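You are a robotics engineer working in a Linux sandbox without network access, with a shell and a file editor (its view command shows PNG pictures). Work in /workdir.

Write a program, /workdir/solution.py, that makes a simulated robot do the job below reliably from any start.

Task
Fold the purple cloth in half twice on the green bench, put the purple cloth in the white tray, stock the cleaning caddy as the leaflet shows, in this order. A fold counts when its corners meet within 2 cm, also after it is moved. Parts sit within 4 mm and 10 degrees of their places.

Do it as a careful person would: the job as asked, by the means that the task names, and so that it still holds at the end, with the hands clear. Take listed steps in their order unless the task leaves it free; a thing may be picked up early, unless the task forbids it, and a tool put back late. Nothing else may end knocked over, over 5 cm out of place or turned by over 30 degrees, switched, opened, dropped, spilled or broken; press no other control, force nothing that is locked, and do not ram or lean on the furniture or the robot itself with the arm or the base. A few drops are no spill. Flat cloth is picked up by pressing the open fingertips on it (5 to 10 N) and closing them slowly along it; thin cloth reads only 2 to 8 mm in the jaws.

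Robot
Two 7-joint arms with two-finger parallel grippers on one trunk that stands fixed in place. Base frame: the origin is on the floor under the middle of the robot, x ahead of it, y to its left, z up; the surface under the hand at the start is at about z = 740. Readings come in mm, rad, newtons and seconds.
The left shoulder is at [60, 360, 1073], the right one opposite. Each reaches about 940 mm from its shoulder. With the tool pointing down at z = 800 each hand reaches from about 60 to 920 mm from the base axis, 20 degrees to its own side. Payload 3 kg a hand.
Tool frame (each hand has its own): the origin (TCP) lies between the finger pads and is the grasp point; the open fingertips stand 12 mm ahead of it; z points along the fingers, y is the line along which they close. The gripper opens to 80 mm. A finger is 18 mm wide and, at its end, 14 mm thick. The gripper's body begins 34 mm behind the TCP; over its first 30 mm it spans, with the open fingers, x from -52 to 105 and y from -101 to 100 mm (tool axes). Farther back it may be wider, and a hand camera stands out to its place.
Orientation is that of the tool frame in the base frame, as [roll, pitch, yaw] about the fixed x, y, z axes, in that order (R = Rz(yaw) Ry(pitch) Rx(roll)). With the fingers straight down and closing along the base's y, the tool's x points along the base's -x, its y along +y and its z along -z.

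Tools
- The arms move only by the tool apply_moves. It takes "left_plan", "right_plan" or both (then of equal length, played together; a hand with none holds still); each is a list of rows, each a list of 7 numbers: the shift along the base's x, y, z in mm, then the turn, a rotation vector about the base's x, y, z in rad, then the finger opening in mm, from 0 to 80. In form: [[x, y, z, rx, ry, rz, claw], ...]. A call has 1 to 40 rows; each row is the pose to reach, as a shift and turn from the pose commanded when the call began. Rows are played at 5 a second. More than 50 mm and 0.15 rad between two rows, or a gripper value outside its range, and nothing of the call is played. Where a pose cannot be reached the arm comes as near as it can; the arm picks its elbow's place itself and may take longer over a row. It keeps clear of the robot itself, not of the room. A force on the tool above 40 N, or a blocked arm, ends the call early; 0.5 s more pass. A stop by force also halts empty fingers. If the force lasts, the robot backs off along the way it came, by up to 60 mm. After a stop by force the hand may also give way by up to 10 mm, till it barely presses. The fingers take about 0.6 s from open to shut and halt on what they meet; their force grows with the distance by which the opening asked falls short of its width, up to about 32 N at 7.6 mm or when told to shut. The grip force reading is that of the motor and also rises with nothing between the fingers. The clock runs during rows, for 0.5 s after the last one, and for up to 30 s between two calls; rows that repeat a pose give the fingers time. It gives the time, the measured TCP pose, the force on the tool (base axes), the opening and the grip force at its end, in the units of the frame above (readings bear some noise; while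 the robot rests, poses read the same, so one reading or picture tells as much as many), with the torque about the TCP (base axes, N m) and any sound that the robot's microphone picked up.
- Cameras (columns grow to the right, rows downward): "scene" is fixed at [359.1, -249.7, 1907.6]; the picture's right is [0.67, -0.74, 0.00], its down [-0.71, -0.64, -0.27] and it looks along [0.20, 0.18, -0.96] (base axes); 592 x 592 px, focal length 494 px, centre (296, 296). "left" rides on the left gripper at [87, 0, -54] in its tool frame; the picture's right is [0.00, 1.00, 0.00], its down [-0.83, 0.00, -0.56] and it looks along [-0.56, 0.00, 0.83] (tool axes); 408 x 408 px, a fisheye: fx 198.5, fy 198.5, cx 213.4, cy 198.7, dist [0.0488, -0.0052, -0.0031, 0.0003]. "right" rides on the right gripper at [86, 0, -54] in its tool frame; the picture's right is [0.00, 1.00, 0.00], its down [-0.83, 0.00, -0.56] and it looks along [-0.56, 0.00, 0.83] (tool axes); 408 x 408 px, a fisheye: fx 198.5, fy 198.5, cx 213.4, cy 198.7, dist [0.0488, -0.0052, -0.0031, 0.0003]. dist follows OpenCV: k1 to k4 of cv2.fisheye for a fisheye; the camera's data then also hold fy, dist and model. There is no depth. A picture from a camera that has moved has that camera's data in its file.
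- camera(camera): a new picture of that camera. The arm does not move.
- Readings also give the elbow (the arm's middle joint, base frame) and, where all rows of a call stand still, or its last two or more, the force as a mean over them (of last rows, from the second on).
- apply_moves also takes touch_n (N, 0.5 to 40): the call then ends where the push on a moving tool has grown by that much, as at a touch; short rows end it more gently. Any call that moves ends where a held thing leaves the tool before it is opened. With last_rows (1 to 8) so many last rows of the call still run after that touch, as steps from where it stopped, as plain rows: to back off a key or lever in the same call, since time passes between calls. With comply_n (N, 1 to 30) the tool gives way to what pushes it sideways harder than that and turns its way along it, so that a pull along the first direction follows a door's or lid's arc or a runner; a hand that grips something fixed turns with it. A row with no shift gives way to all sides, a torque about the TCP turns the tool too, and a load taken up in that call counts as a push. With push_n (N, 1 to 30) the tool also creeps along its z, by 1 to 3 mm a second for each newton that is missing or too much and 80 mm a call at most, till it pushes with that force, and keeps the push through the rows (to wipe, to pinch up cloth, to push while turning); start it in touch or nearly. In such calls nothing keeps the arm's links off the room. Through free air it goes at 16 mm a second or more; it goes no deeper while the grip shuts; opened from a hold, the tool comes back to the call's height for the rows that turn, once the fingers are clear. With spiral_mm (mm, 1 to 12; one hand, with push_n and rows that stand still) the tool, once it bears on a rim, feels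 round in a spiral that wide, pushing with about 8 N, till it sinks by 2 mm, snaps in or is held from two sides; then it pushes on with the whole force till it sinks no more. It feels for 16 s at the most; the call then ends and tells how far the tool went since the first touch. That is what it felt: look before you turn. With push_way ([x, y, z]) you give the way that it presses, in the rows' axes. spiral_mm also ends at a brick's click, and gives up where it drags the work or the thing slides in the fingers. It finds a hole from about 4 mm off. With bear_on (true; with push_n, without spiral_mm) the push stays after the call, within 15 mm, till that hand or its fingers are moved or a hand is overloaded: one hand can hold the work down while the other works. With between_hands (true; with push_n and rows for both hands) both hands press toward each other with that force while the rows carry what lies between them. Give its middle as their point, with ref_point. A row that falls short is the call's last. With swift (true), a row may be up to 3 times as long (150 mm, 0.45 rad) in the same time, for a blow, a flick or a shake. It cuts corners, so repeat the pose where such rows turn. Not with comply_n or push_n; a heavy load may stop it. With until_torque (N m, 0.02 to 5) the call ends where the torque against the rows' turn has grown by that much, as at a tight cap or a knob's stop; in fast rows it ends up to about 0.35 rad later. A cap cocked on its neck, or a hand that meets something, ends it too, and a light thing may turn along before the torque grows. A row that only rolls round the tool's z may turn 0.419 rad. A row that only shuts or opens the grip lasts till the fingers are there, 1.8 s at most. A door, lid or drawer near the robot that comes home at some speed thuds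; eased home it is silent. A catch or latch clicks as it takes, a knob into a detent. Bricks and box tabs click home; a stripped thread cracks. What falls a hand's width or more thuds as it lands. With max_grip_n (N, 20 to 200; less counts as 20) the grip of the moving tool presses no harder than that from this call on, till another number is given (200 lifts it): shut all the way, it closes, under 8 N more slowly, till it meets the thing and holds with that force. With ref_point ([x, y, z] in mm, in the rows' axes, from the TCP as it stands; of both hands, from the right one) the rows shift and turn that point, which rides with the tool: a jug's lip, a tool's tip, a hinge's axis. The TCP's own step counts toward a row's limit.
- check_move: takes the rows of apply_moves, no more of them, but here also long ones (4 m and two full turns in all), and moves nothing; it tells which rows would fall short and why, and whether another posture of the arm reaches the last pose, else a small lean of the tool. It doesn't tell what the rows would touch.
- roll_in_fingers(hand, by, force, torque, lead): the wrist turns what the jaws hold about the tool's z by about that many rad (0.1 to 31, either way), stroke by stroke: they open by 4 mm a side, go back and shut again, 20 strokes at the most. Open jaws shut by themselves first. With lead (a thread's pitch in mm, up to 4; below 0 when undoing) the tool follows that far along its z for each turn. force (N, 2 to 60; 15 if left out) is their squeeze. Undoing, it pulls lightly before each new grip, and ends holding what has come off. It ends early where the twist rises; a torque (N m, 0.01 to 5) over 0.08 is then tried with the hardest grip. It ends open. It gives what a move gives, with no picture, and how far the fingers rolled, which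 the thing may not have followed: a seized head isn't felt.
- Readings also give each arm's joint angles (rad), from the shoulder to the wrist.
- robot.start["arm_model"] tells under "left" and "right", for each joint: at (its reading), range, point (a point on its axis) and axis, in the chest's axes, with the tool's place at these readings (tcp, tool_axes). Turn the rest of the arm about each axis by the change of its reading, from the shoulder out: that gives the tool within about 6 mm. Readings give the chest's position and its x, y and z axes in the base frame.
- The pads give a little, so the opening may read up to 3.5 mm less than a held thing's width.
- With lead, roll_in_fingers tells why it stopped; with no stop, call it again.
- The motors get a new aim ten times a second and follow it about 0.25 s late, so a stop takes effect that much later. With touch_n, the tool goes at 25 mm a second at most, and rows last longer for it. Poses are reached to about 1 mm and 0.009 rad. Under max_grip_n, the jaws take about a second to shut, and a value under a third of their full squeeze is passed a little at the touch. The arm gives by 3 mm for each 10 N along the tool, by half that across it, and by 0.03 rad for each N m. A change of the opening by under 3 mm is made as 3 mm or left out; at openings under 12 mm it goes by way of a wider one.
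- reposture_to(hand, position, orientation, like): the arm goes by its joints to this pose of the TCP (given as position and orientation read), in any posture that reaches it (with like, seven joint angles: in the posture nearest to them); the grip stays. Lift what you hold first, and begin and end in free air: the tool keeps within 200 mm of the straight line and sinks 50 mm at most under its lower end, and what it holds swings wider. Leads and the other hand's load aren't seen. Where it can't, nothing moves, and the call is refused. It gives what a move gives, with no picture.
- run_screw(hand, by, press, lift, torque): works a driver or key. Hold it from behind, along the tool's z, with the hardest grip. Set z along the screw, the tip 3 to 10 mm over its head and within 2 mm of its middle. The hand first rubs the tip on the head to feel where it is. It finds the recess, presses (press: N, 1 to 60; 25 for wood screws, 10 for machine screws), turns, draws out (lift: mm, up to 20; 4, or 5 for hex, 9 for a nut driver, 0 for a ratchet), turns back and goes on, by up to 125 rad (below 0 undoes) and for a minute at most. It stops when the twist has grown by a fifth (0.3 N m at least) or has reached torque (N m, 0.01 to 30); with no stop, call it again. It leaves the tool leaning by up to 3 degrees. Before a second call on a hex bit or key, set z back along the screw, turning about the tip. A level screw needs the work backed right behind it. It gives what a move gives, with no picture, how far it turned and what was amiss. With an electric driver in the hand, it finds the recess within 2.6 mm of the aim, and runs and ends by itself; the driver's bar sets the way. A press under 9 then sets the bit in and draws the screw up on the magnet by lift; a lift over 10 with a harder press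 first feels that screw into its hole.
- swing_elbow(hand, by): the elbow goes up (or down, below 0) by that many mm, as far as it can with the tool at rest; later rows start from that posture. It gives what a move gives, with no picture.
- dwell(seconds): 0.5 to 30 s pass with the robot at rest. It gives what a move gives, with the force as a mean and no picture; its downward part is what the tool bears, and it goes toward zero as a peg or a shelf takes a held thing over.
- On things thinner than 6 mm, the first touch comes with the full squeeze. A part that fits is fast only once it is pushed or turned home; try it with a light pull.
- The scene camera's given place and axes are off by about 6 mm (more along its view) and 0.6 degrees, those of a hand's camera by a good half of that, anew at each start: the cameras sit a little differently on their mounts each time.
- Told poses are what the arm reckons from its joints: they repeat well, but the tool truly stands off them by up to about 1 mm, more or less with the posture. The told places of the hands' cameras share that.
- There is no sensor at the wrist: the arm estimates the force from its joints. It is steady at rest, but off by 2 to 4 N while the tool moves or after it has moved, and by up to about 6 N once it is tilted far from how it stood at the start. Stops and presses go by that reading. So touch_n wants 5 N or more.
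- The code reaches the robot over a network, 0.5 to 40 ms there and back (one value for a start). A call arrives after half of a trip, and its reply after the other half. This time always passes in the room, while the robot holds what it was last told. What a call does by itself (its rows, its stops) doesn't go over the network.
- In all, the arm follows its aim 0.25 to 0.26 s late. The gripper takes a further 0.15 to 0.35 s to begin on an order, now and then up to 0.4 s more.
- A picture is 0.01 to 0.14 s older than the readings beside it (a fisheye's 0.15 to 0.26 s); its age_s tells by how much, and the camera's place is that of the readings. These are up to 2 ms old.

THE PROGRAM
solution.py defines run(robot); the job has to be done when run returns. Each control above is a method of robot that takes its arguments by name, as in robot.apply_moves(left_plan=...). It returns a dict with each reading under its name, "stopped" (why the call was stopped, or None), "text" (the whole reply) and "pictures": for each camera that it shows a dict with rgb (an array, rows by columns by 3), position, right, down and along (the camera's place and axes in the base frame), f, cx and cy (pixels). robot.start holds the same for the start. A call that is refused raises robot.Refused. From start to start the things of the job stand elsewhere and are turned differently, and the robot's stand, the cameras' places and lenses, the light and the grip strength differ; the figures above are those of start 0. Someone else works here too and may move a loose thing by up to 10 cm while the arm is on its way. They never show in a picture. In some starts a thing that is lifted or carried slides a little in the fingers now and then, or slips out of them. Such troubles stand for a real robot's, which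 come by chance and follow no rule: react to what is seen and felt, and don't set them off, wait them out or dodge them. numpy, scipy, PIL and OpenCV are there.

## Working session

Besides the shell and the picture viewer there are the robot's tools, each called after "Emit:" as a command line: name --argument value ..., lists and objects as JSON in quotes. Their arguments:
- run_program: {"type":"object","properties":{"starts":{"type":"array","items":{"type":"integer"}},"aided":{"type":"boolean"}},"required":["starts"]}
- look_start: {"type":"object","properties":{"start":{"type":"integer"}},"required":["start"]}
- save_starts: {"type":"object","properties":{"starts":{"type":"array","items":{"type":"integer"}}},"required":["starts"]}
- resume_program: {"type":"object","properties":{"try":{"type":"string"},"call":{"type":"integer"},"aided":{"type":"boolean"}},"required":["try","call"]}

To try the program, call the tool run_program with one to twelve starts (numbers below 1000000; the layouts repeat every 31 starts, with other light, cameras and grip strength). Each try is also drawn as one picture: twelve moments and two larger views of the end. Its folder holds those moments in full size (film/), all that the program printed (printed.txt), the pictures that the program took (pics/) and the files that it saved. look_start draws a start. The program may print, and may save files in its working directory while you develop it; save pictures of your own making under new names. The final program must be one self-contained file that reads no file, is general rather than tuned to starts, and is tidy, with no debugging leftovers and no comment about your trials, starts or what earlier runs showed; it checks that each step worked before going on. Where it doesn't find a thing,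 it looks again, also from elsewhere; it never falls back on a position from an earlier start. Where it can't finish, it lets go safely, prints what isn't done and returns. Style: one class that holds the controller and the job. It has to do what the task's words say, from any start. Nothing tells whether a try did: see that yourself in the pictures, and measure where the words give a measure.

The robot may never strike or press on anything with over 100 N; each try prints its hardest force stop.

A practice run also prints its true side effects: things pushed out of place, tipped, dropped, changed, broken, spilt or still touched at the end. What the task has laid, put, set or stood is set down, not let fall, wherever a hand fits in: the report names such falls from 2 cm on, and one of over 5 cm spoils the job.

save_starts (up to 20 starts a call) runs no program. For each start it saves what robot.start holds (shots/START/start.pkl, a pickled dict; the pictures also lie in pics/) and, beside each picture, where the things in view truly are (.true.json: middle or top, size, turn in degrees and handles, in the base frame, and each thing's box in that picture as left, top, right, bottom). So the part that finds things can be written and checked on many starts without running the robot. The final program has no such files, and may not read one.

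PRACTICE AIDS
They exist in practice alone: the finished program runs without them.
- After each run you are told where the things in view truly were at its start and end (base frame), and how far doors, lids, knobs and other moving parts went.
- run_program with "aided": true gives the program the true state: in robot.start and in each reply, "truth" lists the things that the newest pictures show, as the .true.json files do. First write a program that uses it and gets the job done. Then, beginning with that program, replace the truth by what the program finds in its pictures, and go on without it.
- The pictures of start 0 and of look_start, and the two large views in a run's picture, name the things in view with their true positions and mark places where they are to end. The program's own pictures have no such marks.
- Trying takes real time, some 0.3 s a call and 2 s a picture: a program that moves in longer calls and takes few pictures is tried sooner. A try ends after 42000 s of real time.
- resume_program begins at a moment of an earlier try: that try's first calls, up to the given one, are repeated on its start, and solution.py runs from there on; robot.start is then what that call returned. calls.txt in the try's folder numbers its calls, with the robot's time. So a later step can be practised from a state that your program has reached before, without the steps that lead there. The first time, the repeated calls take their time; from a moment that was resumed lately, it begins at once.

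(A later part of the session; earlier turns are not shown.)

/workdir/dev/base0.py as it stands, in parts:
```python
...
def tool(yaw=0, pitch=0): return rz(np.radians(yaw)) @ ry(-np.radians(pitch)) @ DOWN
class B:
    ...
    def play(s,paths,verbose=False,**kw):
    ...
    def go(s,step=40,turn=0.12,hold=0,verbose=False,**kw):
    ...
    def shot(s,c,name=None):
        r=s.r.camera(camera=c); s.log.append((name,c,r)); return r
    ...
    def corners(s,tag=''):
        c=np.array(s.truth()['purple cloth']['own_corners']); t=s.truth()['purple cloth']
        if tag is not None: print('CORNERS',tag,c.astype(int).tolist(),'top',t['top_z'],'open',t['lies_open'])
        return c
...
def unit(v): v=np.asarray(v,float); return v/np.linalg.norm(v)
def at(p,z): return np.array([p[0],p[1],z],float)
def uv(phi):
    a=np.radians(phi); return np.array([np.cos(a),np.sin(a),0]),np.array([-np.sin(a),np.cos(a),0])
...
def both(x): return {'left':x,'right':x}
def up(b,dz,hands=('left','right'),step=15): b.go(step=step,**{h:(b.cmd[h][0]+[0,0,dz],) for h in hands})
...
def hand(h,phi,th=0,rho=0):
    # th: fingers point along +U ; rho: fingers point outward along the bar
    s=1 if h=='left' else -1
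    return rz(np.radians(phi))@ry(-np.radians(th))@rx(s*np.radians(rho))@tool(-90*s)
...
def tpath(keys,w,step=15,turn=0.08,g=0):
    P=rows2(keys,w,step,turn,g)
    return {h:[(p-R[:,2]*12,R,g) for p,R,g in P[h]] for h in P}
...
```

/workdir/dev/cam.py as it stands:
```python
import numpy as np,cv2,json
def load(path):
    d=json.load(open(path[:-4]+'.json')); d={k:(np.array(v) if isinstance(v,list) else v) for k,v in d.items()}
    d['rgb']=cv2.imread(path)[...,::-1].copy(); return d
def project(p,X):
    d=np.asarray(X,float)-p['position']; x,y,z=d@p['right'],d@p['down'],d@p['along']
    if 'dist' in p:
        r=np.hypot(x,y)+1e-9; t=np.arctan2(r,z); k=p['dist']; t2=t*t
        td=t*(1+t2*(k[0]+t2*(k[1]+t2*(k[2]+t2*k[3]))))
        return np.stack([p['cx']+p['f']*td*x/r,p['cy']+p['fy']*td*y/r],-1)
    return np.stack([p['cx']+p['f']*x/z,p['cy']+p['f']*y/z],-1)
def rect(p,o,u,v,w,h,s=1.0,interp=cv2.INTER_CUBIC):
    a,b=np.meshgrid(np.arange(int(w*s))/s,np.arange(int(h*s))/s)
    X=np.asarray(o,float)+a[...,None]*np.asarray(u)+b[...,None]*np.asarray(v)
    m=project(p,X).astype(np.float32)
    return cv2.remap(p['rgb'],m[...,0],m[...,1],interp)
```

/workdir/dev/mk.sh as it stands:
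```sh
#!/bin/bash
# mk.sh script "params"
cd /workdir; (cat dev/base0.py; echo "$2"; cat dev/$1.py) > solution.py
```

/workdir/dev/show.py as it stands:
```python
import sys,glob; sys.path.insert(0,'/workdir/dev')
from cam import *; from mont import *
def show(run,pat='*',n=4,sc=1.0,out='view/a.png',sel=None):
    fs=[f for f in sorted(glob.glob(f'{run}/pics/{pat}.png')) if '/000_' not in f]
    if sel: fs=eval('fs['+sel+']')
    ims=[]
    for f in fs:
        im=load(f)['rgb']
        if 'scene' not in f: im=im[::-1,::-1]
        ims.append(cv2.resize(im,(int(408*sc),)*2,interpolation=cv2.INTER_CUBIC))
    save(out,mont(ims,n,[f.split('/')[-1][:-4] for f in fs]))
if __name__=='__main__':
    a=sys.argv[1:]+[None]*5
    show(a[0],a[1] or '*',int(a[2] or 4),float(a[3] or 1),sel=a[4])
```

View /workdir/view/a.png

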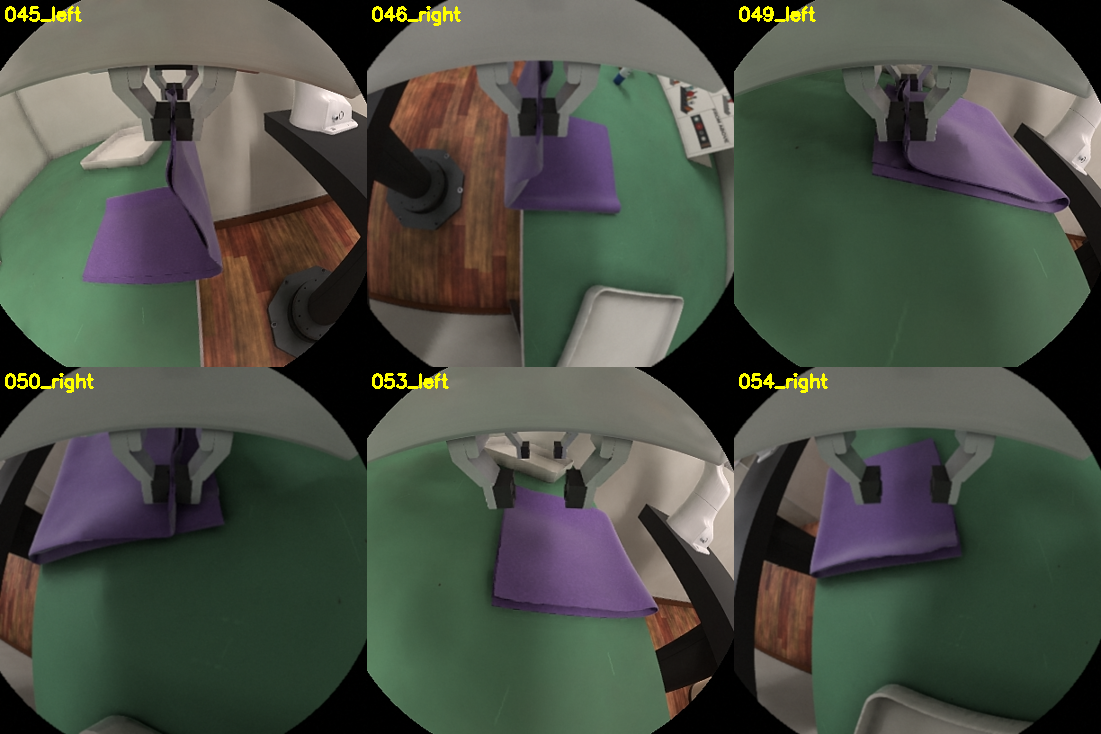

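```bash
cd /workdir; cat >> dev/base0.py <<'EOF'
def one(b,h,keys,g=0,step=15,turn=0.08,**kw):
    # keys: x,y,z,phi,th,rho of the fingertips
    return b.play({h:tpath([[x,y,z,p,t,t,r,r] for x,y,z,p,t,r in keys],0,step,turn,g)[h]},**kw)
EOF
cat > dev/e21.py <<'EOF'
def run(robot):
    b=B(robot); XE=452; b.gap=both(30)
    a1,b1,b0,a0=b.corners()
    y=-11-OFF; g=64; r=15
    b.go(left=([520,120,950],tool(-90)),right=([520,y,900],hand('right',0,0,25)))
    one(b,'right',[[520,y,888,0,0,25],[440,y,840,0,30,25],[425,y,800,0,60,r],[425,y,750,0,60,r],[447,y,745,0,60,r]],g)
    b.shot('right')
    b.go(hold=2,right=(None,None,0)); b.corners(); b.shot('right'); print(b.st['right_finger_gap'],b.st['right_grip_force'])
    one(b,'right',[[447,y,745,0,60,r],[450,y,800,0,55,r],[480,y,900,0,30,22],[520,y,H,0,5,15]]); b.corners()
    b.shot('right'); b.shot('left')
    c=np.array([625,-454,744.]); ph=-19; U,V=uv(ph)
    D=U if OFF<120 else unit(U+V); L=172 if OFF<120 else 225
    t=c+D*L/2; e=c-D*(L/2-8)
    K=[[520,y,H,0,5,15],[*at(t-D*8,H),ph,5,15],[*at(t-D*8,744+L),ph,5,15],[*at(t-D*L*0.3,744+L*0.75),ph,10,15],[*at(t-D*L*0.65,744+L*0.42),ph,10,15],[*at(e,760),ph,10,10]]
    one(b,'right',K[:3]); b.corners(); b.shot('right')
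    one(b,'right',K[2:],step=10); b.corners(); b.shot('right')
    b.go(hold=2,right=(b.cmd['right'][0]+[0,0,5],None,30)); up(b,120,('right',)); b.corners(); b.shot('right')
EOF
dev/mk.sh e21 "QUIET=True;OFF=88;H=980"
```

```text
(no output)
```

Emit:
resume_program --try "026_start0" --call 41 --aided true

```text
start 0: the program ran to its end; ended at 99 s after 15 calls; force stops 0; side effects: none; picture: runs/027_start0/film.png
truly, at the start (base frame, mm): purple cloth middle [683.0, -84.0, 741.0], its own corners [[472.0, 55.0, 741.0], [542.0, -293.0, 741.0], [891.0, -219.0, 741.0], [823.0, 120.0, 741.0]], 100% lying open; green bench top [797.0, 283.0, 740.0], turned -90.0 degrees; tray top [625.0, -454.0, 744.0], turned -109.0 degrees; teal mister middle [757.0, 320.0, 794.0], turned -142.0 degrees; red dust blower middle [660.0, 394.0, 799.0], turned 12.0 degrees; yellow lens brush middle [721.0, 376.0, 792.0], turned -72.0 degrees; blue swab tube middle [675.0, 146.0, 781.0], turned 41.0 degrees; orange squeegee middle [726.0, 232.0, 771.0], turned -53.0 degrees; white mister cap middle [857.0, 288.0, 753.0], turned 81.0 degrees; cleaning caddy middle [547.0, 288.0, 757.0], turned -90.0 degrees; brass thumb nut middle [599.0, 538.0, 753.0], turned -90.0 degrees; brass thumb nut middle [547.0, 578.0, 753.0], turned -90.0 degrees
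truly, at the end (base frame, mm): purple cloth middle [619.0, -453.0, 753.0], its own corners [[724.0, -403.0, 747.0], [710.0, -413.0, 745.0], [692.0, -370.0, 745.0], [729.0, -406.0, 761.0]], 25% lying open; green bench top [797.0, 283.0, 740.0], turned -90.0 degrees; tray top [625.0, -454.0, 744.0], turned -109.0 degrees; teal mister middle [757.0, 320.0, 794.0], turned -142.0 degrees; red dust blower middle [660.0, 394.0, 799.0], turned 12.0 degrees; yellow lens brush middle [721.0, 376.0, 792.0], turned -72.0 degrees; blue swab tube middle [675.0, 146.0, 781.0], turned 41.0 degrees; orange squeegee middle [726.0, 232.0, 771.0], turned -53.0 degrees; white mister cap middle [857.0, 288.0, 753.0], turned 81.0 degrees; white tray middle [625.0, -454.0, 755.0], turned -109.0 degrees; cleaning caddy middle [547.0, 288.0, 757.0], turned -90.0 degrees
CORNERS  [[609, -14, 747], [610, -13, 743], [608, -6, 741], [608, -11, 749]] top 768.0 open 0.26
CORNERS  [[607, -13, 747], [608, -12, 743], [606, -5, 741], [605, -10, 749]] top 768.0 open 0.25
3.5 32.3
CORNERS  [[507, -18, 813], [499, -22, 813], [495, -13, 818], [520, -21, 815]] top 993.0 open 0.07
CORNERS  [[703, -402, 747], [697, -404, 747], [700, -396, 752], [721, -414, 749]] top 928.0 open 0.09
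CORNERS  [[724, -403, 748], [710, -413, 745], [691, -370, 745], [730, -407, 762]] top 777.0 open 0.25
CORNERS  [[724, -403, 747], [710, -413, 745], [692, -370, 745], [729, -406, 761]] top 771.0 open 0.25
```

```bash
cd /workdir; python3 dev/show.py runs/027_start0 '*' 4 0.85 -7:
```

```text
(no output)
```

View /workdir/view/a.png

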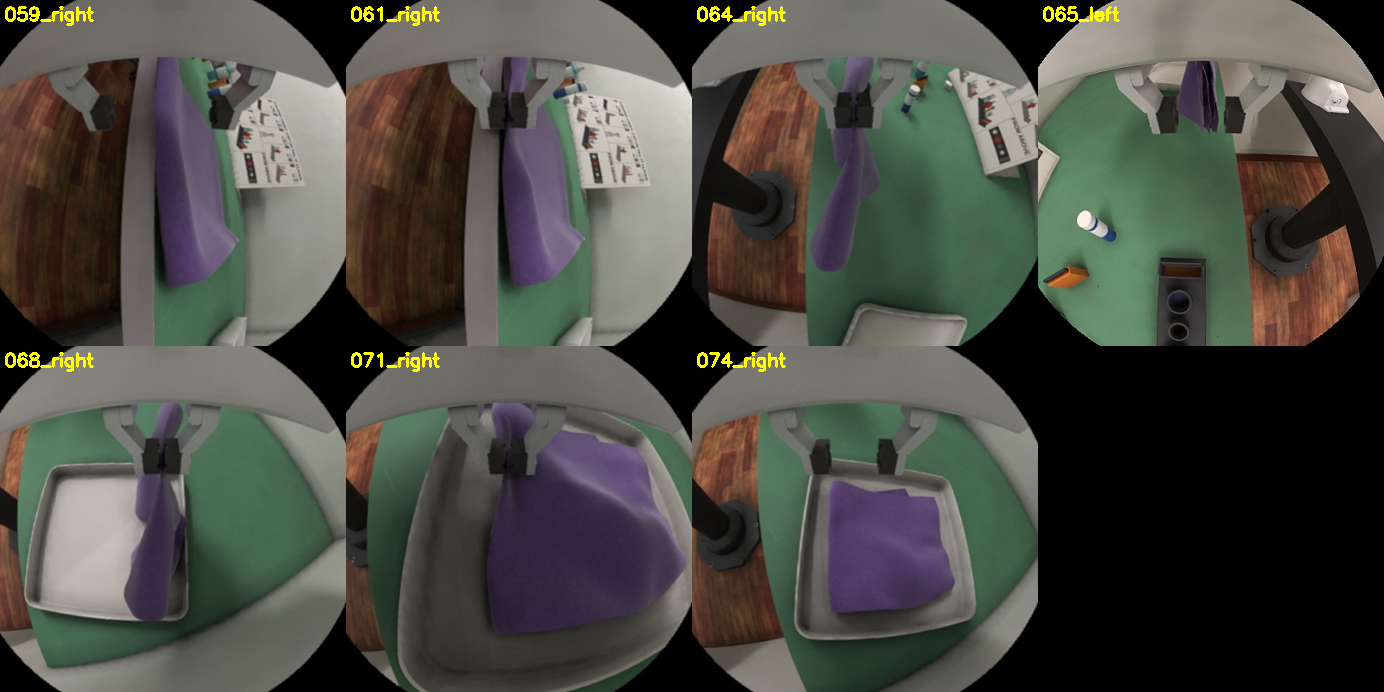

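```bash
cd /workdir; ls; ls dev runs; cat dev/base0.py; cat dev/mk.sh
```

```text
dev
pics
runs
shots
solution.py
start0
view
dev:
base0.py
cam.py
e1.py
e10.py
e11.py
e12.py
e13.py
e14.py
e15.py
e16.py
e17.py
e18.py
e19.py
e2.py
e20.py
e21.py
e3.py
e4.py
e5.py
e6.py
e7.py
e8.py
e9.py
kin.py
mk.sh
mont.py
show.py
tab.py
truth.py

runs:
002_start1
004_start0
005_start0
006_start0
007_start0
008_start0
009_start0
010_start0
011_start0
012_start0
013_start0
014_start0
015_start0
016_start0
017_start0
018_start0
019_start0
020_start0
021_start0
022_start0
023_start0
024_start0
025_start0
026_start0
027_start0
import numpy as np, cv2, pickle, os, sys
from scipy.spatial.transform import Rotation as Rot
QUIET=False
DOWN = np.diag([-1.0, 1.0, -1.0])
def rz(a): return Rot.from_rotvec([0,0,a]).as_matrix()
def ry(a): return Rot.from_rotvec([0,a,0]).as_matrix()
def rx(a): return Rot.from_rotvec([a,0,0]).as_matrix()
def tool(yaw=0, pitch=0): return rz(np.radians(yaw)) @ ry(-np.radians(pitch)) @ DOWN
class B:
    def __init__(s, robot):
        s.r=robot; s.st=robot.start; s.cmd={}; s.gap={}; s.n=0; s.log=[]
        for h in ('left','right'):
            s.cmd[h]=s.pose(h); s.gap[h]=min(80.,s.st[h+'_finger_gap'])
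    def pose(s,h): return np.array(s.st[h+'_position'],float), Rot.from_euler('xyz',s.st[h+'_orientation']).as_matrix()
    def rows(s,h,path):
        p0,R0=s.cmd[h]
        return [[*map(float,p-p0),*map(float,Rot.from_matrix(R@R0.T).as_rotvec()),float(g)] for p,R,g in path]
    def play(s,paths,verbose=False,**kw):
        n=len(next(iter(paths.values())))
        for a in range(0,n,40):
            s.st=s.r.apply_moves(**{h+'_plan':s.rows(h,p[a:a+40]) for h,p in paths.items()},**kw)
            for h,p in paths.items():
                l=p[a:a+40][-1]; s.gap[h]=l[2]; m=s.pose(h)
                err=np.linalg.norm(m[0]-l[0])
                s.cmd[h]=m if (s.st['stopped'] or err>3 or 'push_n' in kw) else (np.array(l[0],float),l[1])
                if not QUIET: print('  t%.1f'%s.st['time'],h,'pos',s.st[h+'_position'],'err',np.round(m[0]-l[0],1),'F',s.st[h+'_force'],'gap',s.st[h+'_finger_gap'],s.st[h+'_grip_force'],s.st['stopped'] or '')
            extra=[l for l in s.st['text'].split('\n') if not l.startswith(('left_','right_','time','chest','left joints','right joints'))]
            if extra: print('     ',[e[:110] for e in extra])
            if verbose: print(s.st['text'])
            if s.st['stopped']: break
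        return s.st
    def go(s,step=40,turn=0.12,hold=0,verbose=False,**kw):
        tg={h:kw.pop(h) for h in ('left','right') if h in kw}
        n=1; T={}
        for h,t in tg.items():
            p0,R0=s.cmd[h]; t=list(t)+[None]*3
            p=p0 if t[0] is None else np.array(t[0],float); R=R0 if t[1] is None else t[1]; g=s.gap[h] if t[2] is None else t[2]
            rv=Rot.from_matrix(R@R0.T).as_rotvec(); T[h]=(p0,R0,p,rv,g)
            n=max(n,int(np.ceil(np.linalg.norm(p-p0)/step)),int(np.ceil(np.linalg.norm(rv)/turn)))
        ts=list(np.arange(1,n+1)/n)+[1]*hold
        return s.play({h:[(p0+(p-p0)*t,Rot.from_rotvec(rv*t).as_matrix()@R0,g) for t in ts] for h,(p0,R0,p,rv,g) in T.items()},verbose=verbose,**kw)
    def shot(s,c,name=None):
        r=s.r.camera(camera=c); s.log.append((name,c,r)); return r
    def check(s,h,p,R):
        return s.r.check_move(**{h+'_plan':s.rows(h,[(np.array(p,float),R,s.gap[h])])})
    def dump(s): pickle.dump(s.log,open('log.pkl','wb'))
    def truth(s,st=None): return {t['name']:t for t in (st or s.st).get('truth',{}).get('things',[])} if isinstance((st or s.st).get('truth'),dict) else {t['name']:t for t in (st or s.st).get('truth',[])}
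    def corners(s,tag=''):
        c=np.array(s.truth()['purple cloth']['own_corners']); t=s.truth()['purple cloth']
        if tag is not None: print('CORNERS',tag,c.astype(int).tolist(),'top',t['top_z'],'open',t['lies_open'])
        return c
    def pinch(s,hands,g,force=7,n=8,verbose=False):
        s.play({h:[(s.cmd[h][0],s.cmd[h][1],g)]*4 for h in hands},push_n=force,verbose=verbose)
        s.play({h:[(s.cmd[h][0],s.cmd[h][1],x) for x in list(np.linspace(g,0,n+1)[1:])+[0,0]] for h in hands},push_n=force,verbose=verbose)
def unit(v): v=np.asarray(v,float); return v/np.linalg.norm(v)
def at(p,z): return np.array([p[0],p[1],z],float)
def uv(phi):
    a=np.radians(phi); return np.array([np.cos(a),np.sin(a),0]),np.array([-np.sin(a),np.cos(a),0])
def bar(c,phi,w,g=0,tl=0,tr=0):
    u,v=uv(phi); c=np.asarray(c,float)
    return {'left':(c+v*w/2,tool(phi-90,tl),g),'right':(c-v*w/2,tool(phi+90,tr),g)}
def sweep(b,keys,w,step=15,turn=0.06,g=0,**kw):
    # keys: (x,y,z,phi,tl,tr)
    P={'left':[],'right':[]}
    keys=[np.array(k,float) for k in keys]
    for a,e in zip(keys,keys[1:]):
        n=int(np.ceil(max(np.linalg.norm(e[:3]-a[:3])/step,np.radians(np.abs(e[3:]-a[3:]).max())/turn,1)))
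        for t in np.arange(1,n+1)/n:
            k=a+(e-a)*t
            for h,r in bar(k[:3],k[3],w,g,k[4],k[5]).items(): P[h].append(r)
    return b.play(P,**kw)
def pinch2(b,hands,g,force=7,n=12,pin=0.0,dirs=None):
    b.play({h:[(b.cmd[h][0],b.cmd[h][1],g)]*4 for h in hands},push_n=force)
    P={}
    for h in hands:
        p,R=b.cmd[h]; d=np.zeros(3) if dirs is None else dirs[h]
        P[h]=[(p+d*pin*(g-x)/2+R[:,0]*0.3*(i%2),R,x) for i,x in enumerate(np.linspace(g,0,n+1)[1:])]
        P[h]+=[P[h][-1]]*2
    b.play(P,push_n=force)
def squeeze(b,G0,G1,force,step=6,settle=4,shift=None):
    if settle: b.play({h:[(b.cmd[h][0],b.cmd[h][1],G0[h])]*settle for h in G0},push_n=force)
    n=max(1,int((min(abs(G0[h]-G1[h]) for h in G0)-12)//step))
    P={}
    for h in G0:
        if G1[h]==0: gs=list(np.linspace(G0[h],12,n+1)[1:])+[0,0]
        else: gs=list(np.linspace(12,G1[h],n+1))+[G1[h]]
        d=np.zeros(3) if shift is None else shift[h]
        P[h]=[(b.cmd[h][0]+d*(x-G0[h])/(G1[h]-G0[h]),b.cmd[h][1],x) for x in gs]
    b.play(P,push_n=force)
def both(x): return {'left':x,'right':x}
def up(b,dz,hands=('left','right'),step=15): b.go(step=step,**{h:(b.cmd[h][0]+[0,0,dz],) for h in hands})
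def face(h,th): return ry(-np.radians(th))@tool(-90 if h=='left' else 90)
def lean(R,ydir,tilt):
    y=unit([ydir[0],ydir[1],0])
    return Rot.from_rotvec(np.cross(y,[0,0,1])*np.radians(tilt)).as_matrix()@R
def plow(b,T,U,g=44,inner=22,tilt=2,F=8,steps=(34,24,14,0),z0=900,pics=False):
    # T: hand -> (edge point, R)
    P={h:(p+U*(inner-g/2),lean(R,U,tilt)) for h,(p,R) in T.items()}
    b.go(**{h:(at(p,z0),R,g) for h,(p,R) in P.items()})
    b.go(**{h:(at(p,759),) for h,(p,R) in P.items()})
    b.play({h:[(b.cmd[h][0],b.cmd[h][1],g)]*5 for h in P},push_n=F)
    b.play({h:[(b.cmd[h][0],b.cmd[h][1],x) for x in steps] for h in P},push_n=F)
    b.play({h:[(b.cmd[h][0],b.cmd[h][1],0)]*3 for h in P})
    if pics:
        for h in P: b.shot(h)
def hand(h,phi,th=0,rho=0):
    # th: fingers point along +U ; rho: fingers point outward along the bar
    s=1 if h=='left' else -1
    return rz(np.radians(phi))@ry(-np.radians(th))@rx(s*np.radians(rho))@tool(-90*s)
def bar2(k,w,g=0):
    x,y,z,phi,thl,thr,rl,rr=k; u,v=uv(phi); c=np.array([x,y,z],float)
    return {'left':(c+v*w/2,hand('left',phi,thl,rl),g),'right':(c-v*w/2,hand('right',phi,thr,rr),g)}
def rows2(keys,w,step=15,turn=0.06,g=0):
    P={'left':[],'right':[]}
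    keys=[np.array(k,float) for k in keys]
    for a,e in zip(keys,keys[1:]):
        n=int(np.ceil(max(np.linalg.norm(e[:3]-a[:3])/step,np.radians(np.abs(e[3:]-a[3:]).max())/turn,1)))
        for t in np.arange(1,n+1)/n:
            for h,r in bar2(a+(e-a)*t,w,g).items(): P[h].append(r)
    return P
def tips(P): return {h:(p-R[:,2]*12,R,g) for h,(p,R,g) in P.items()}
def tpath(keys,w,step=15,turn=0.08,g=0):
    P=rows2(keys,w,step,turn,g)
    return {h:[(p-R[:,2]*12,R,g) for p,R,g in P[h]] for h in P}
def repost(b,h,t,like):
    b.st=b.r.reposture_to(hand=h,position=[float(x) for x in t[0]],orientation=[float(x) for x in Rot.from_matrix(t[1]).as_euler('xyz')],like=list(like))
    b.cmd[h]=(np.array(t[0],float),t[1]); print('repost',h,np.round(b.pose(h)[0]-t[0],1),np.round(b.st[h+'_joint angles'],2),b.st['stopped'])
def joints(b,t=''): print('Q',t,*[np.round(b.st[h+'_joint angles'],2).tolist() for h in ('left','right')])
def one(b,h,keys,g=0,step=15,turn=0.08,**kw):
    # keys: x,y,z,phi,th,rho of the fingertips
    return b.play({h:tpath([[x,y,z,p,t,t,r,r] for x,y,z,p,t,r in keys],0,step,turn,g)[h]},**kw)
#!/bin/bash
# mk.sh script "params"
cd /workdir; (cat dev/base0.py; echo "$2"; cat dev/$1.py) > solution.py
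```

```bash
cd /workdir; cat dev/e18.py; echo ------; cat dev/e19.py; echo ------; cat dev/e21.py; echo -----; cat dev/kin.py; echo ----; cat dev/cam.py; echo ----; cat dev/truth.py; echo; cat dev/show.py
```

```text
def run(robot):
    b=B(robot); XE=452
    NL,NR,FR,FL=b.corners()
    v=unit(NL-NR); yaw=np.degrees(np.arctan2(-v[0],v[1])); u,v=uv(yaw); W=np.linalg.norm(NL-NR)
    ins=OV+18; w=W-60; c=(NL+NR)/2+u*ins
    b.go(**bar2([*at(c,950),yaw,0,0,0,0],w,0)); b.go(**bar2([*at(c,759),yaw,0,0,0,0],w,0))
    b.play({h:[(b.cmd[h][0],b.cmd[h][1],0)]*4 for h in b.cmd},push_n=6)
    z=b.cmd['left'][0][2]; yc=NL[1]+25-W/2
    b.play(rows2([[*at(c,z),yaw,0,0,0,0],[XE+18,yc,z,0,0,0,0,0]],w,step=8),push_n=6); b.corners()
    up(b,50); NL,NR,FR,FL=b.corners(); b.shot('left'); b.shot('right')
    w=W-2*SIDE; yc=(NL[1]+NR[1])/2; g=56
    b.play(tpath([[XE+18,yc,800,0,0,0,0,0],[XE-45,yc,790,0,TH,TH,0,0],[XE-40,yc,745,0,TH,TH,0,0]],w,30,0.12,g))
    b.go(step=20,**tips(bar2([XE-CL,yc,741,0,TH,TH,0,0],w,g))); b.shot('left')
    b.go(hold=2,**tips(bar2([XE-CL,yc,741,0,TH,TH,0,0],w,0))); b.corners(); b.shot('left')
    xm=XE-OV+W/2; ye=YE; H=1105
    K=[[XE-CL,yc,741,0,TH,TH,0,0],[XE,yc,800,0,TH*0.8,TH*0.8,0,0],[XE+40,yc,950,0,20,20,0,0],[xm-20,yc,H,0,0,0,0,0]]
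    b.play(tpath(K,w,25,0.1)); b.corners()
    K=[K[-1],[xm,ye+15,H,90,-30,0,0,10]]
    b.play(tpath(K,w,25,0.07)); b.corners()
    K=[K[-1],[xm,ye,1070,90,-30,0,0,10],[xm,ye-50,1010,90,-30,-10,0,5],[xm,ye-185,890,90,-35,-20,0,0]]
    b.play(tpath(K,w,12)); NL,NR,FR,FL=b.corners(); b.shot('left'); b.shot('right')
    v=unit(at(FL-FR,0)); ph=np.degrees(np.arctan2(-v[0],v[1])); U,V=uv(ph); e=(FL+FR)/2
    K=[K[-1],[*at(e-U*115,840),ph,-30,-15,0,0],[*at(e-U*55,785),ph,-25,-10,0,0],[*at(e-U*(DEP+6),755),ph,-20,-5,0,0],[*at(e-U*DEP,750),ph,-20,-5,0,0]]
    b.play(tpath(K,w,10)); b.corners(); b.shot('left'); b.shot('right')
    b.go(hold=2,left=(b.cmd['left'][0]+[0,0,5],None,30),right=(b.cmd['right'][0]+[0,0,2],None,30)); b.corners()
    up(b,60); b.corners(); b.shot('left'); b.shot('right')
------
def run(robot):
    b=B(robot); XE=452; b.gap=both(30)
    a1,b1,b0,a0=b.corners()
    ye=(a0[1]+a1[1])/2; w=176-2*SIDE; yc=ye-88; g=56; rl,rr=-13,15
    b.go(left=(b.cmd['left'][0]+[0,30,60],),right=(b.cmd['right'][0]+[0,-30,80],))
    b.play(tpath([[610,-20,890,90,-20,-5,0,0],[540,-60,900,45,0,0,0,0],[500,yc,900,0,0,0,0,0]],300,30,0.12,g))
    T=tips(bar2([470,yc,900,0,0,0,rl-5,rr+5],w,g))
    repost(b,'left',T['left'],[-0.6,0.95,1.4,2.2,-1.15,0.9,-0.2]); repost(b,'right',T['right'],[0.6,0.1,0,2.5,-0.4,0.8,-0.7])
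    K=[[470,yc,900,0,0,0,rl-5,rr+5],[440,yc,830,0,30,30,rl-5,rr+5],[430,yc,790,0,TH,TH,rl,rr],[430,yc,745,0,TH,TH,rl,rr],[XE-CL,yc,742,0,TH,TH,rl,rr]]
    b.play(tpath(K,w,20,0.1,g)); joints(b)
    b.go(hold=2,**tips(bar2(K[-1],w,0))); b.corners()
    K=[K[-1],[XE-15,yc,800,0,55,55,rl,rr],[415,yc,880,0,45,45,rl,rr],[352,yc,900,0,40,40,rl-5,rr+5]]
    b.play(tpath(K,w,12)); b.corners(); joints(b)
    K=[K[-1],[430,yc,900,0,15,15,rl-5,rr+5]]; b.play(tpath(K,w,12)); a1,b1,b0,a0=b.corners(); b.shot('left'); b.shot('right'); joints(b)
    e=(b0+b1)/2-[0,88,0]; U=np.array([1.,0,0]); ph=0
    K=[K[-1],[*at(e-U*110,850),ph,-5,-5,rl,rr],[*at(e-U*55,792),ph,-15,-15,rl,rr],[*at(e-U*(DEP+6),760),ph,-18,-18,rl,rr],[*at(e-U*DEP,754),ph,-18,-18,rl,rr]]
    b.play(tpath(K,w,10)); b.corners(); b.shot('left'); b.shot('right'); joints(b)
    b.go(hold=2,left=(b.cmd['left'][0]+[0,0,5],None,30),right=(b.cmd['right'][0]+[0,0,5],None,30)); b.corners()
    up(b,60); b.corners(); b.shot('left'); b.shot('right')
------
def run(robot):
    b=B(robot); XE=452; b.gap=both(30)
    a1,b1,b0,a0=b.corners()
    y=-11-OFF; g=64; r=15
    b.go(left=([520,120,950],tool(-90)),right=([520,y,900],hand('right',0,0,25)))
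    one(b,'right',[[520,y,888,0,0,25],[440,y,840,0,30,25],[425,y,800,0,60,r],[425,y,750,0,60,r],[447,y,745,0,60,r]],g)
    b.shot('right')
    b.go(hold=2,right=(None,None,0)); b.corners(); b.shot('right'); print(b.st['right_finger_gap'],b.st['right_grip_force'])
    one(b,'right',[[447,y,745,0,60,r],[450,y,800,0,55,r],[480,y,900,0,30,22],[520,y,H,0,5,15]]); b.corners()
    b.shot('right'); b.shot('left')
    c=np.array([625,-454,744.]); ph=-19; U,V=uv(ph)
    D=U if OFF<120 else unit(U+V); L=172 if OFF<120 else 225
    t=c+D*L/2; e=c-D*(L/2-8)
    K=[[520,y,H,0,5,15],[*at(t-D*8,H),ph,5,15],[*at(t-D*8,744+L),ph,5,15],[*at(t-D*L*0.3,744+L*0.75),ph,10,15],[*at(t-D*L*0.65,744+L*0.42),ph,10,15],[*at(e,760),ph,10,10]]
    one(b,'right',K[:3]); b.corners(); b.shot('right')
    one(b,'right',K[2:],step=10); b.corners(); b.shot('right')
    b.go(hold=2,right=(b.cmd['right'][0]+[0,0,5],None,30)); up(b,120,('right',)); b.corners(); b.shot('right')
-----
import sys; sys.path.insert(0,'/workdir/dev')
import numpy as np
from scipy.spatial.transform import Rotation as Rot
from scipy.optimize import least_squares
from truth import start
class Arm:
    def __init__(s,st,h):
        m=st['arm_model'][h]; s.at=np.array(m['at']); s.range=np.array(m['range']); s.pt=np.array(m['point']); s.ax=np.array(m['axis'])
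        s.tcp=np.array(m['tcp']); s.R=np.array(m['tool_axes']).T; s.o=np.array(st['chest position']); s.C=np.array(st['chest axes']).T
    def fk(s,q):
        R=s.C.copy(); t=s.o.copy(); P=[]
        for p,a,d in zip(s.pt,s.ax,q-s.at):
            P.append(R@p+t); Q=Rot.from_rotvec(a/np.linalg.norm(a)*d).as_matrix(); t=t+R@(p-Q@p); R=R@Q
        return R@s.tcp+t,R@s.R,np.array(P)
    def ik(s,p,R,q0,w=0.02):
        def f(q):
            a,B,_=s.fk(q); return np.r_[(a-p)/100,Rot.from_matrix(B@R.T).as_rotvec()*2,w*(q-q0)]
        r=least_squares(f,np.clip(q0,s.range[:,0]+.03,s.range[:,1]-.03),bounds=(s.range[:,0]+.02,s.range[:,1]-.02))
        return r.x,np.linalg.norm(r.fun[:6])*100
if __name__=='__main__':
    np.set_printoptions(precision=2,suppress=True,linewidth=150)
    st=start(0)
    for h in ('left','right'):
        a=Arm(st,h); print(h); print(np.c_[a.at,a.range,a.pt,a.ax]); print(a.fk(a.at)[:2])
    for i in range(0,31,4):
        s=start(i); print(i,s['chest position'],np.array(s['chest axes'])[0],s['left_position'],s['right_position'],s['right_orientation'])
def chain(s,q):
    R=s.C.copy(); t=s.o.copy(); P=[];A=[]
    for p,a,d in zip(s.pt,s.ax,q-s.at):
        a=a/np.linalg.norm(a); P.append(R@p+t); A.append(R@a); Q=Rot.from_rotvec(a*d).as_matrix(); t=t+R@(p-Q@p); R=R@Q
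    return R@s.tcp+t,R@s.R,np.array(P),np.array(A)
def track(s,q,path):
    Q=[]
    for p,R,*_ in path:
        for it in range(6):
            a,B,P,A=chain(s,q); e=np.r_[(p-a)/1000,Rot.from_matrix(R@B.T).as_rotvec()*0.3]
            J=np.r_[np.cross(A,(a-P)/1000).T,A.T*0.3]
            q=q+J.T@np.linalg.solve(J@J.T+1e-5*np.eye(6),e)
            if np.linalg.norm(e)<1e-3: break
        Q.append(q)
    return np.array(Q)
----
import numpy as np,cv2,json
def load(path):
    d=json.load(open(path[:-4]+'.json')); d={k:(np.array(v) if isinstance(v,list) else v) for k,v in d.items()}
    d['rgb']=cv2.imread(path)[...,::-1].copy(); return d
def project(p,X):
    d=np.asarray(X,float)-p['position']; x,y,z=d@p['right'],d@p['down'],d@p['along']
    if 'dist' in p:
        r=np.hypot(x,y)+1e-9; t=np.arctan2(r,z); k=p['dist']; t2=t*t
        td=t*(1+t2*(k[0]+t2*(k[1]+t2*(k[2]+t2*k[3]))))
        return np.stack([p['cx']+p['f']*td*x/r,p['cy']+p['fy']*td*y/r],-1)
    return np.stack([p['cx']+p['f']*x/z,p['cy']+p['f']*y/z],-1)
def rect(p,o,u,v,w,h,s=1.0,interp=cv2.INTER_CUBIC):
    a,b=np.meshgrid(np.arange(int(w*s))/s,np.arange(int(h*s))/s)
    X=np.asarray(o,float)+a[...,None]*np.asarray(u)+b[...,None]*np.asarray(v)
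    m=project(p,X).astype(np.float32)
    return cv2.remap(p['rgb'],m[...,0],m[...,1],interp)
----
import json,pickle,numpy as np
def truth(s):
    T={}
    for c in ['scene','left','right']:
        for t in json.load(open(f'/workdir/shots/{s}/pics/000_{c}.true.json'))['things']:
            T[t['name']]=t
    return T
def start(s): return pickle.load(open(f'/workdir/shots/{s}/start.pkl','rb'))

import sys,glob; sys.path.insert(0,'/workdir/dev')
from cam import *; from mont import *
def show(run,pat='*',n=4,sc=1.0,out='view/a.png',sel=None):
    fs=[f for f in sorted(glob.glob(f'{run}/pics/{pat}.png')) if '/000_' not in f]
    if sel: fs=eval('fs['+sel+']')
    ims=[]
    for f in fs:
        im=load(f)['rgb']
        if 'scene' not in f: im=im[::-1,::-1]
        ims.append(cv2.resize(im,(int(408*sc),)*2,interpolation=cv2.INTER_CUBIC))
    save(out,mont(ims,n,[f.split('/')[-1][:-4] for f in fs]))
if __name__=='__main__':
    a=sys.argv[1:]+[None]*5
    show(a[0],a[1] or '*',int(a[2] or 4),float(a[3] or 1),sel=a[4])
```

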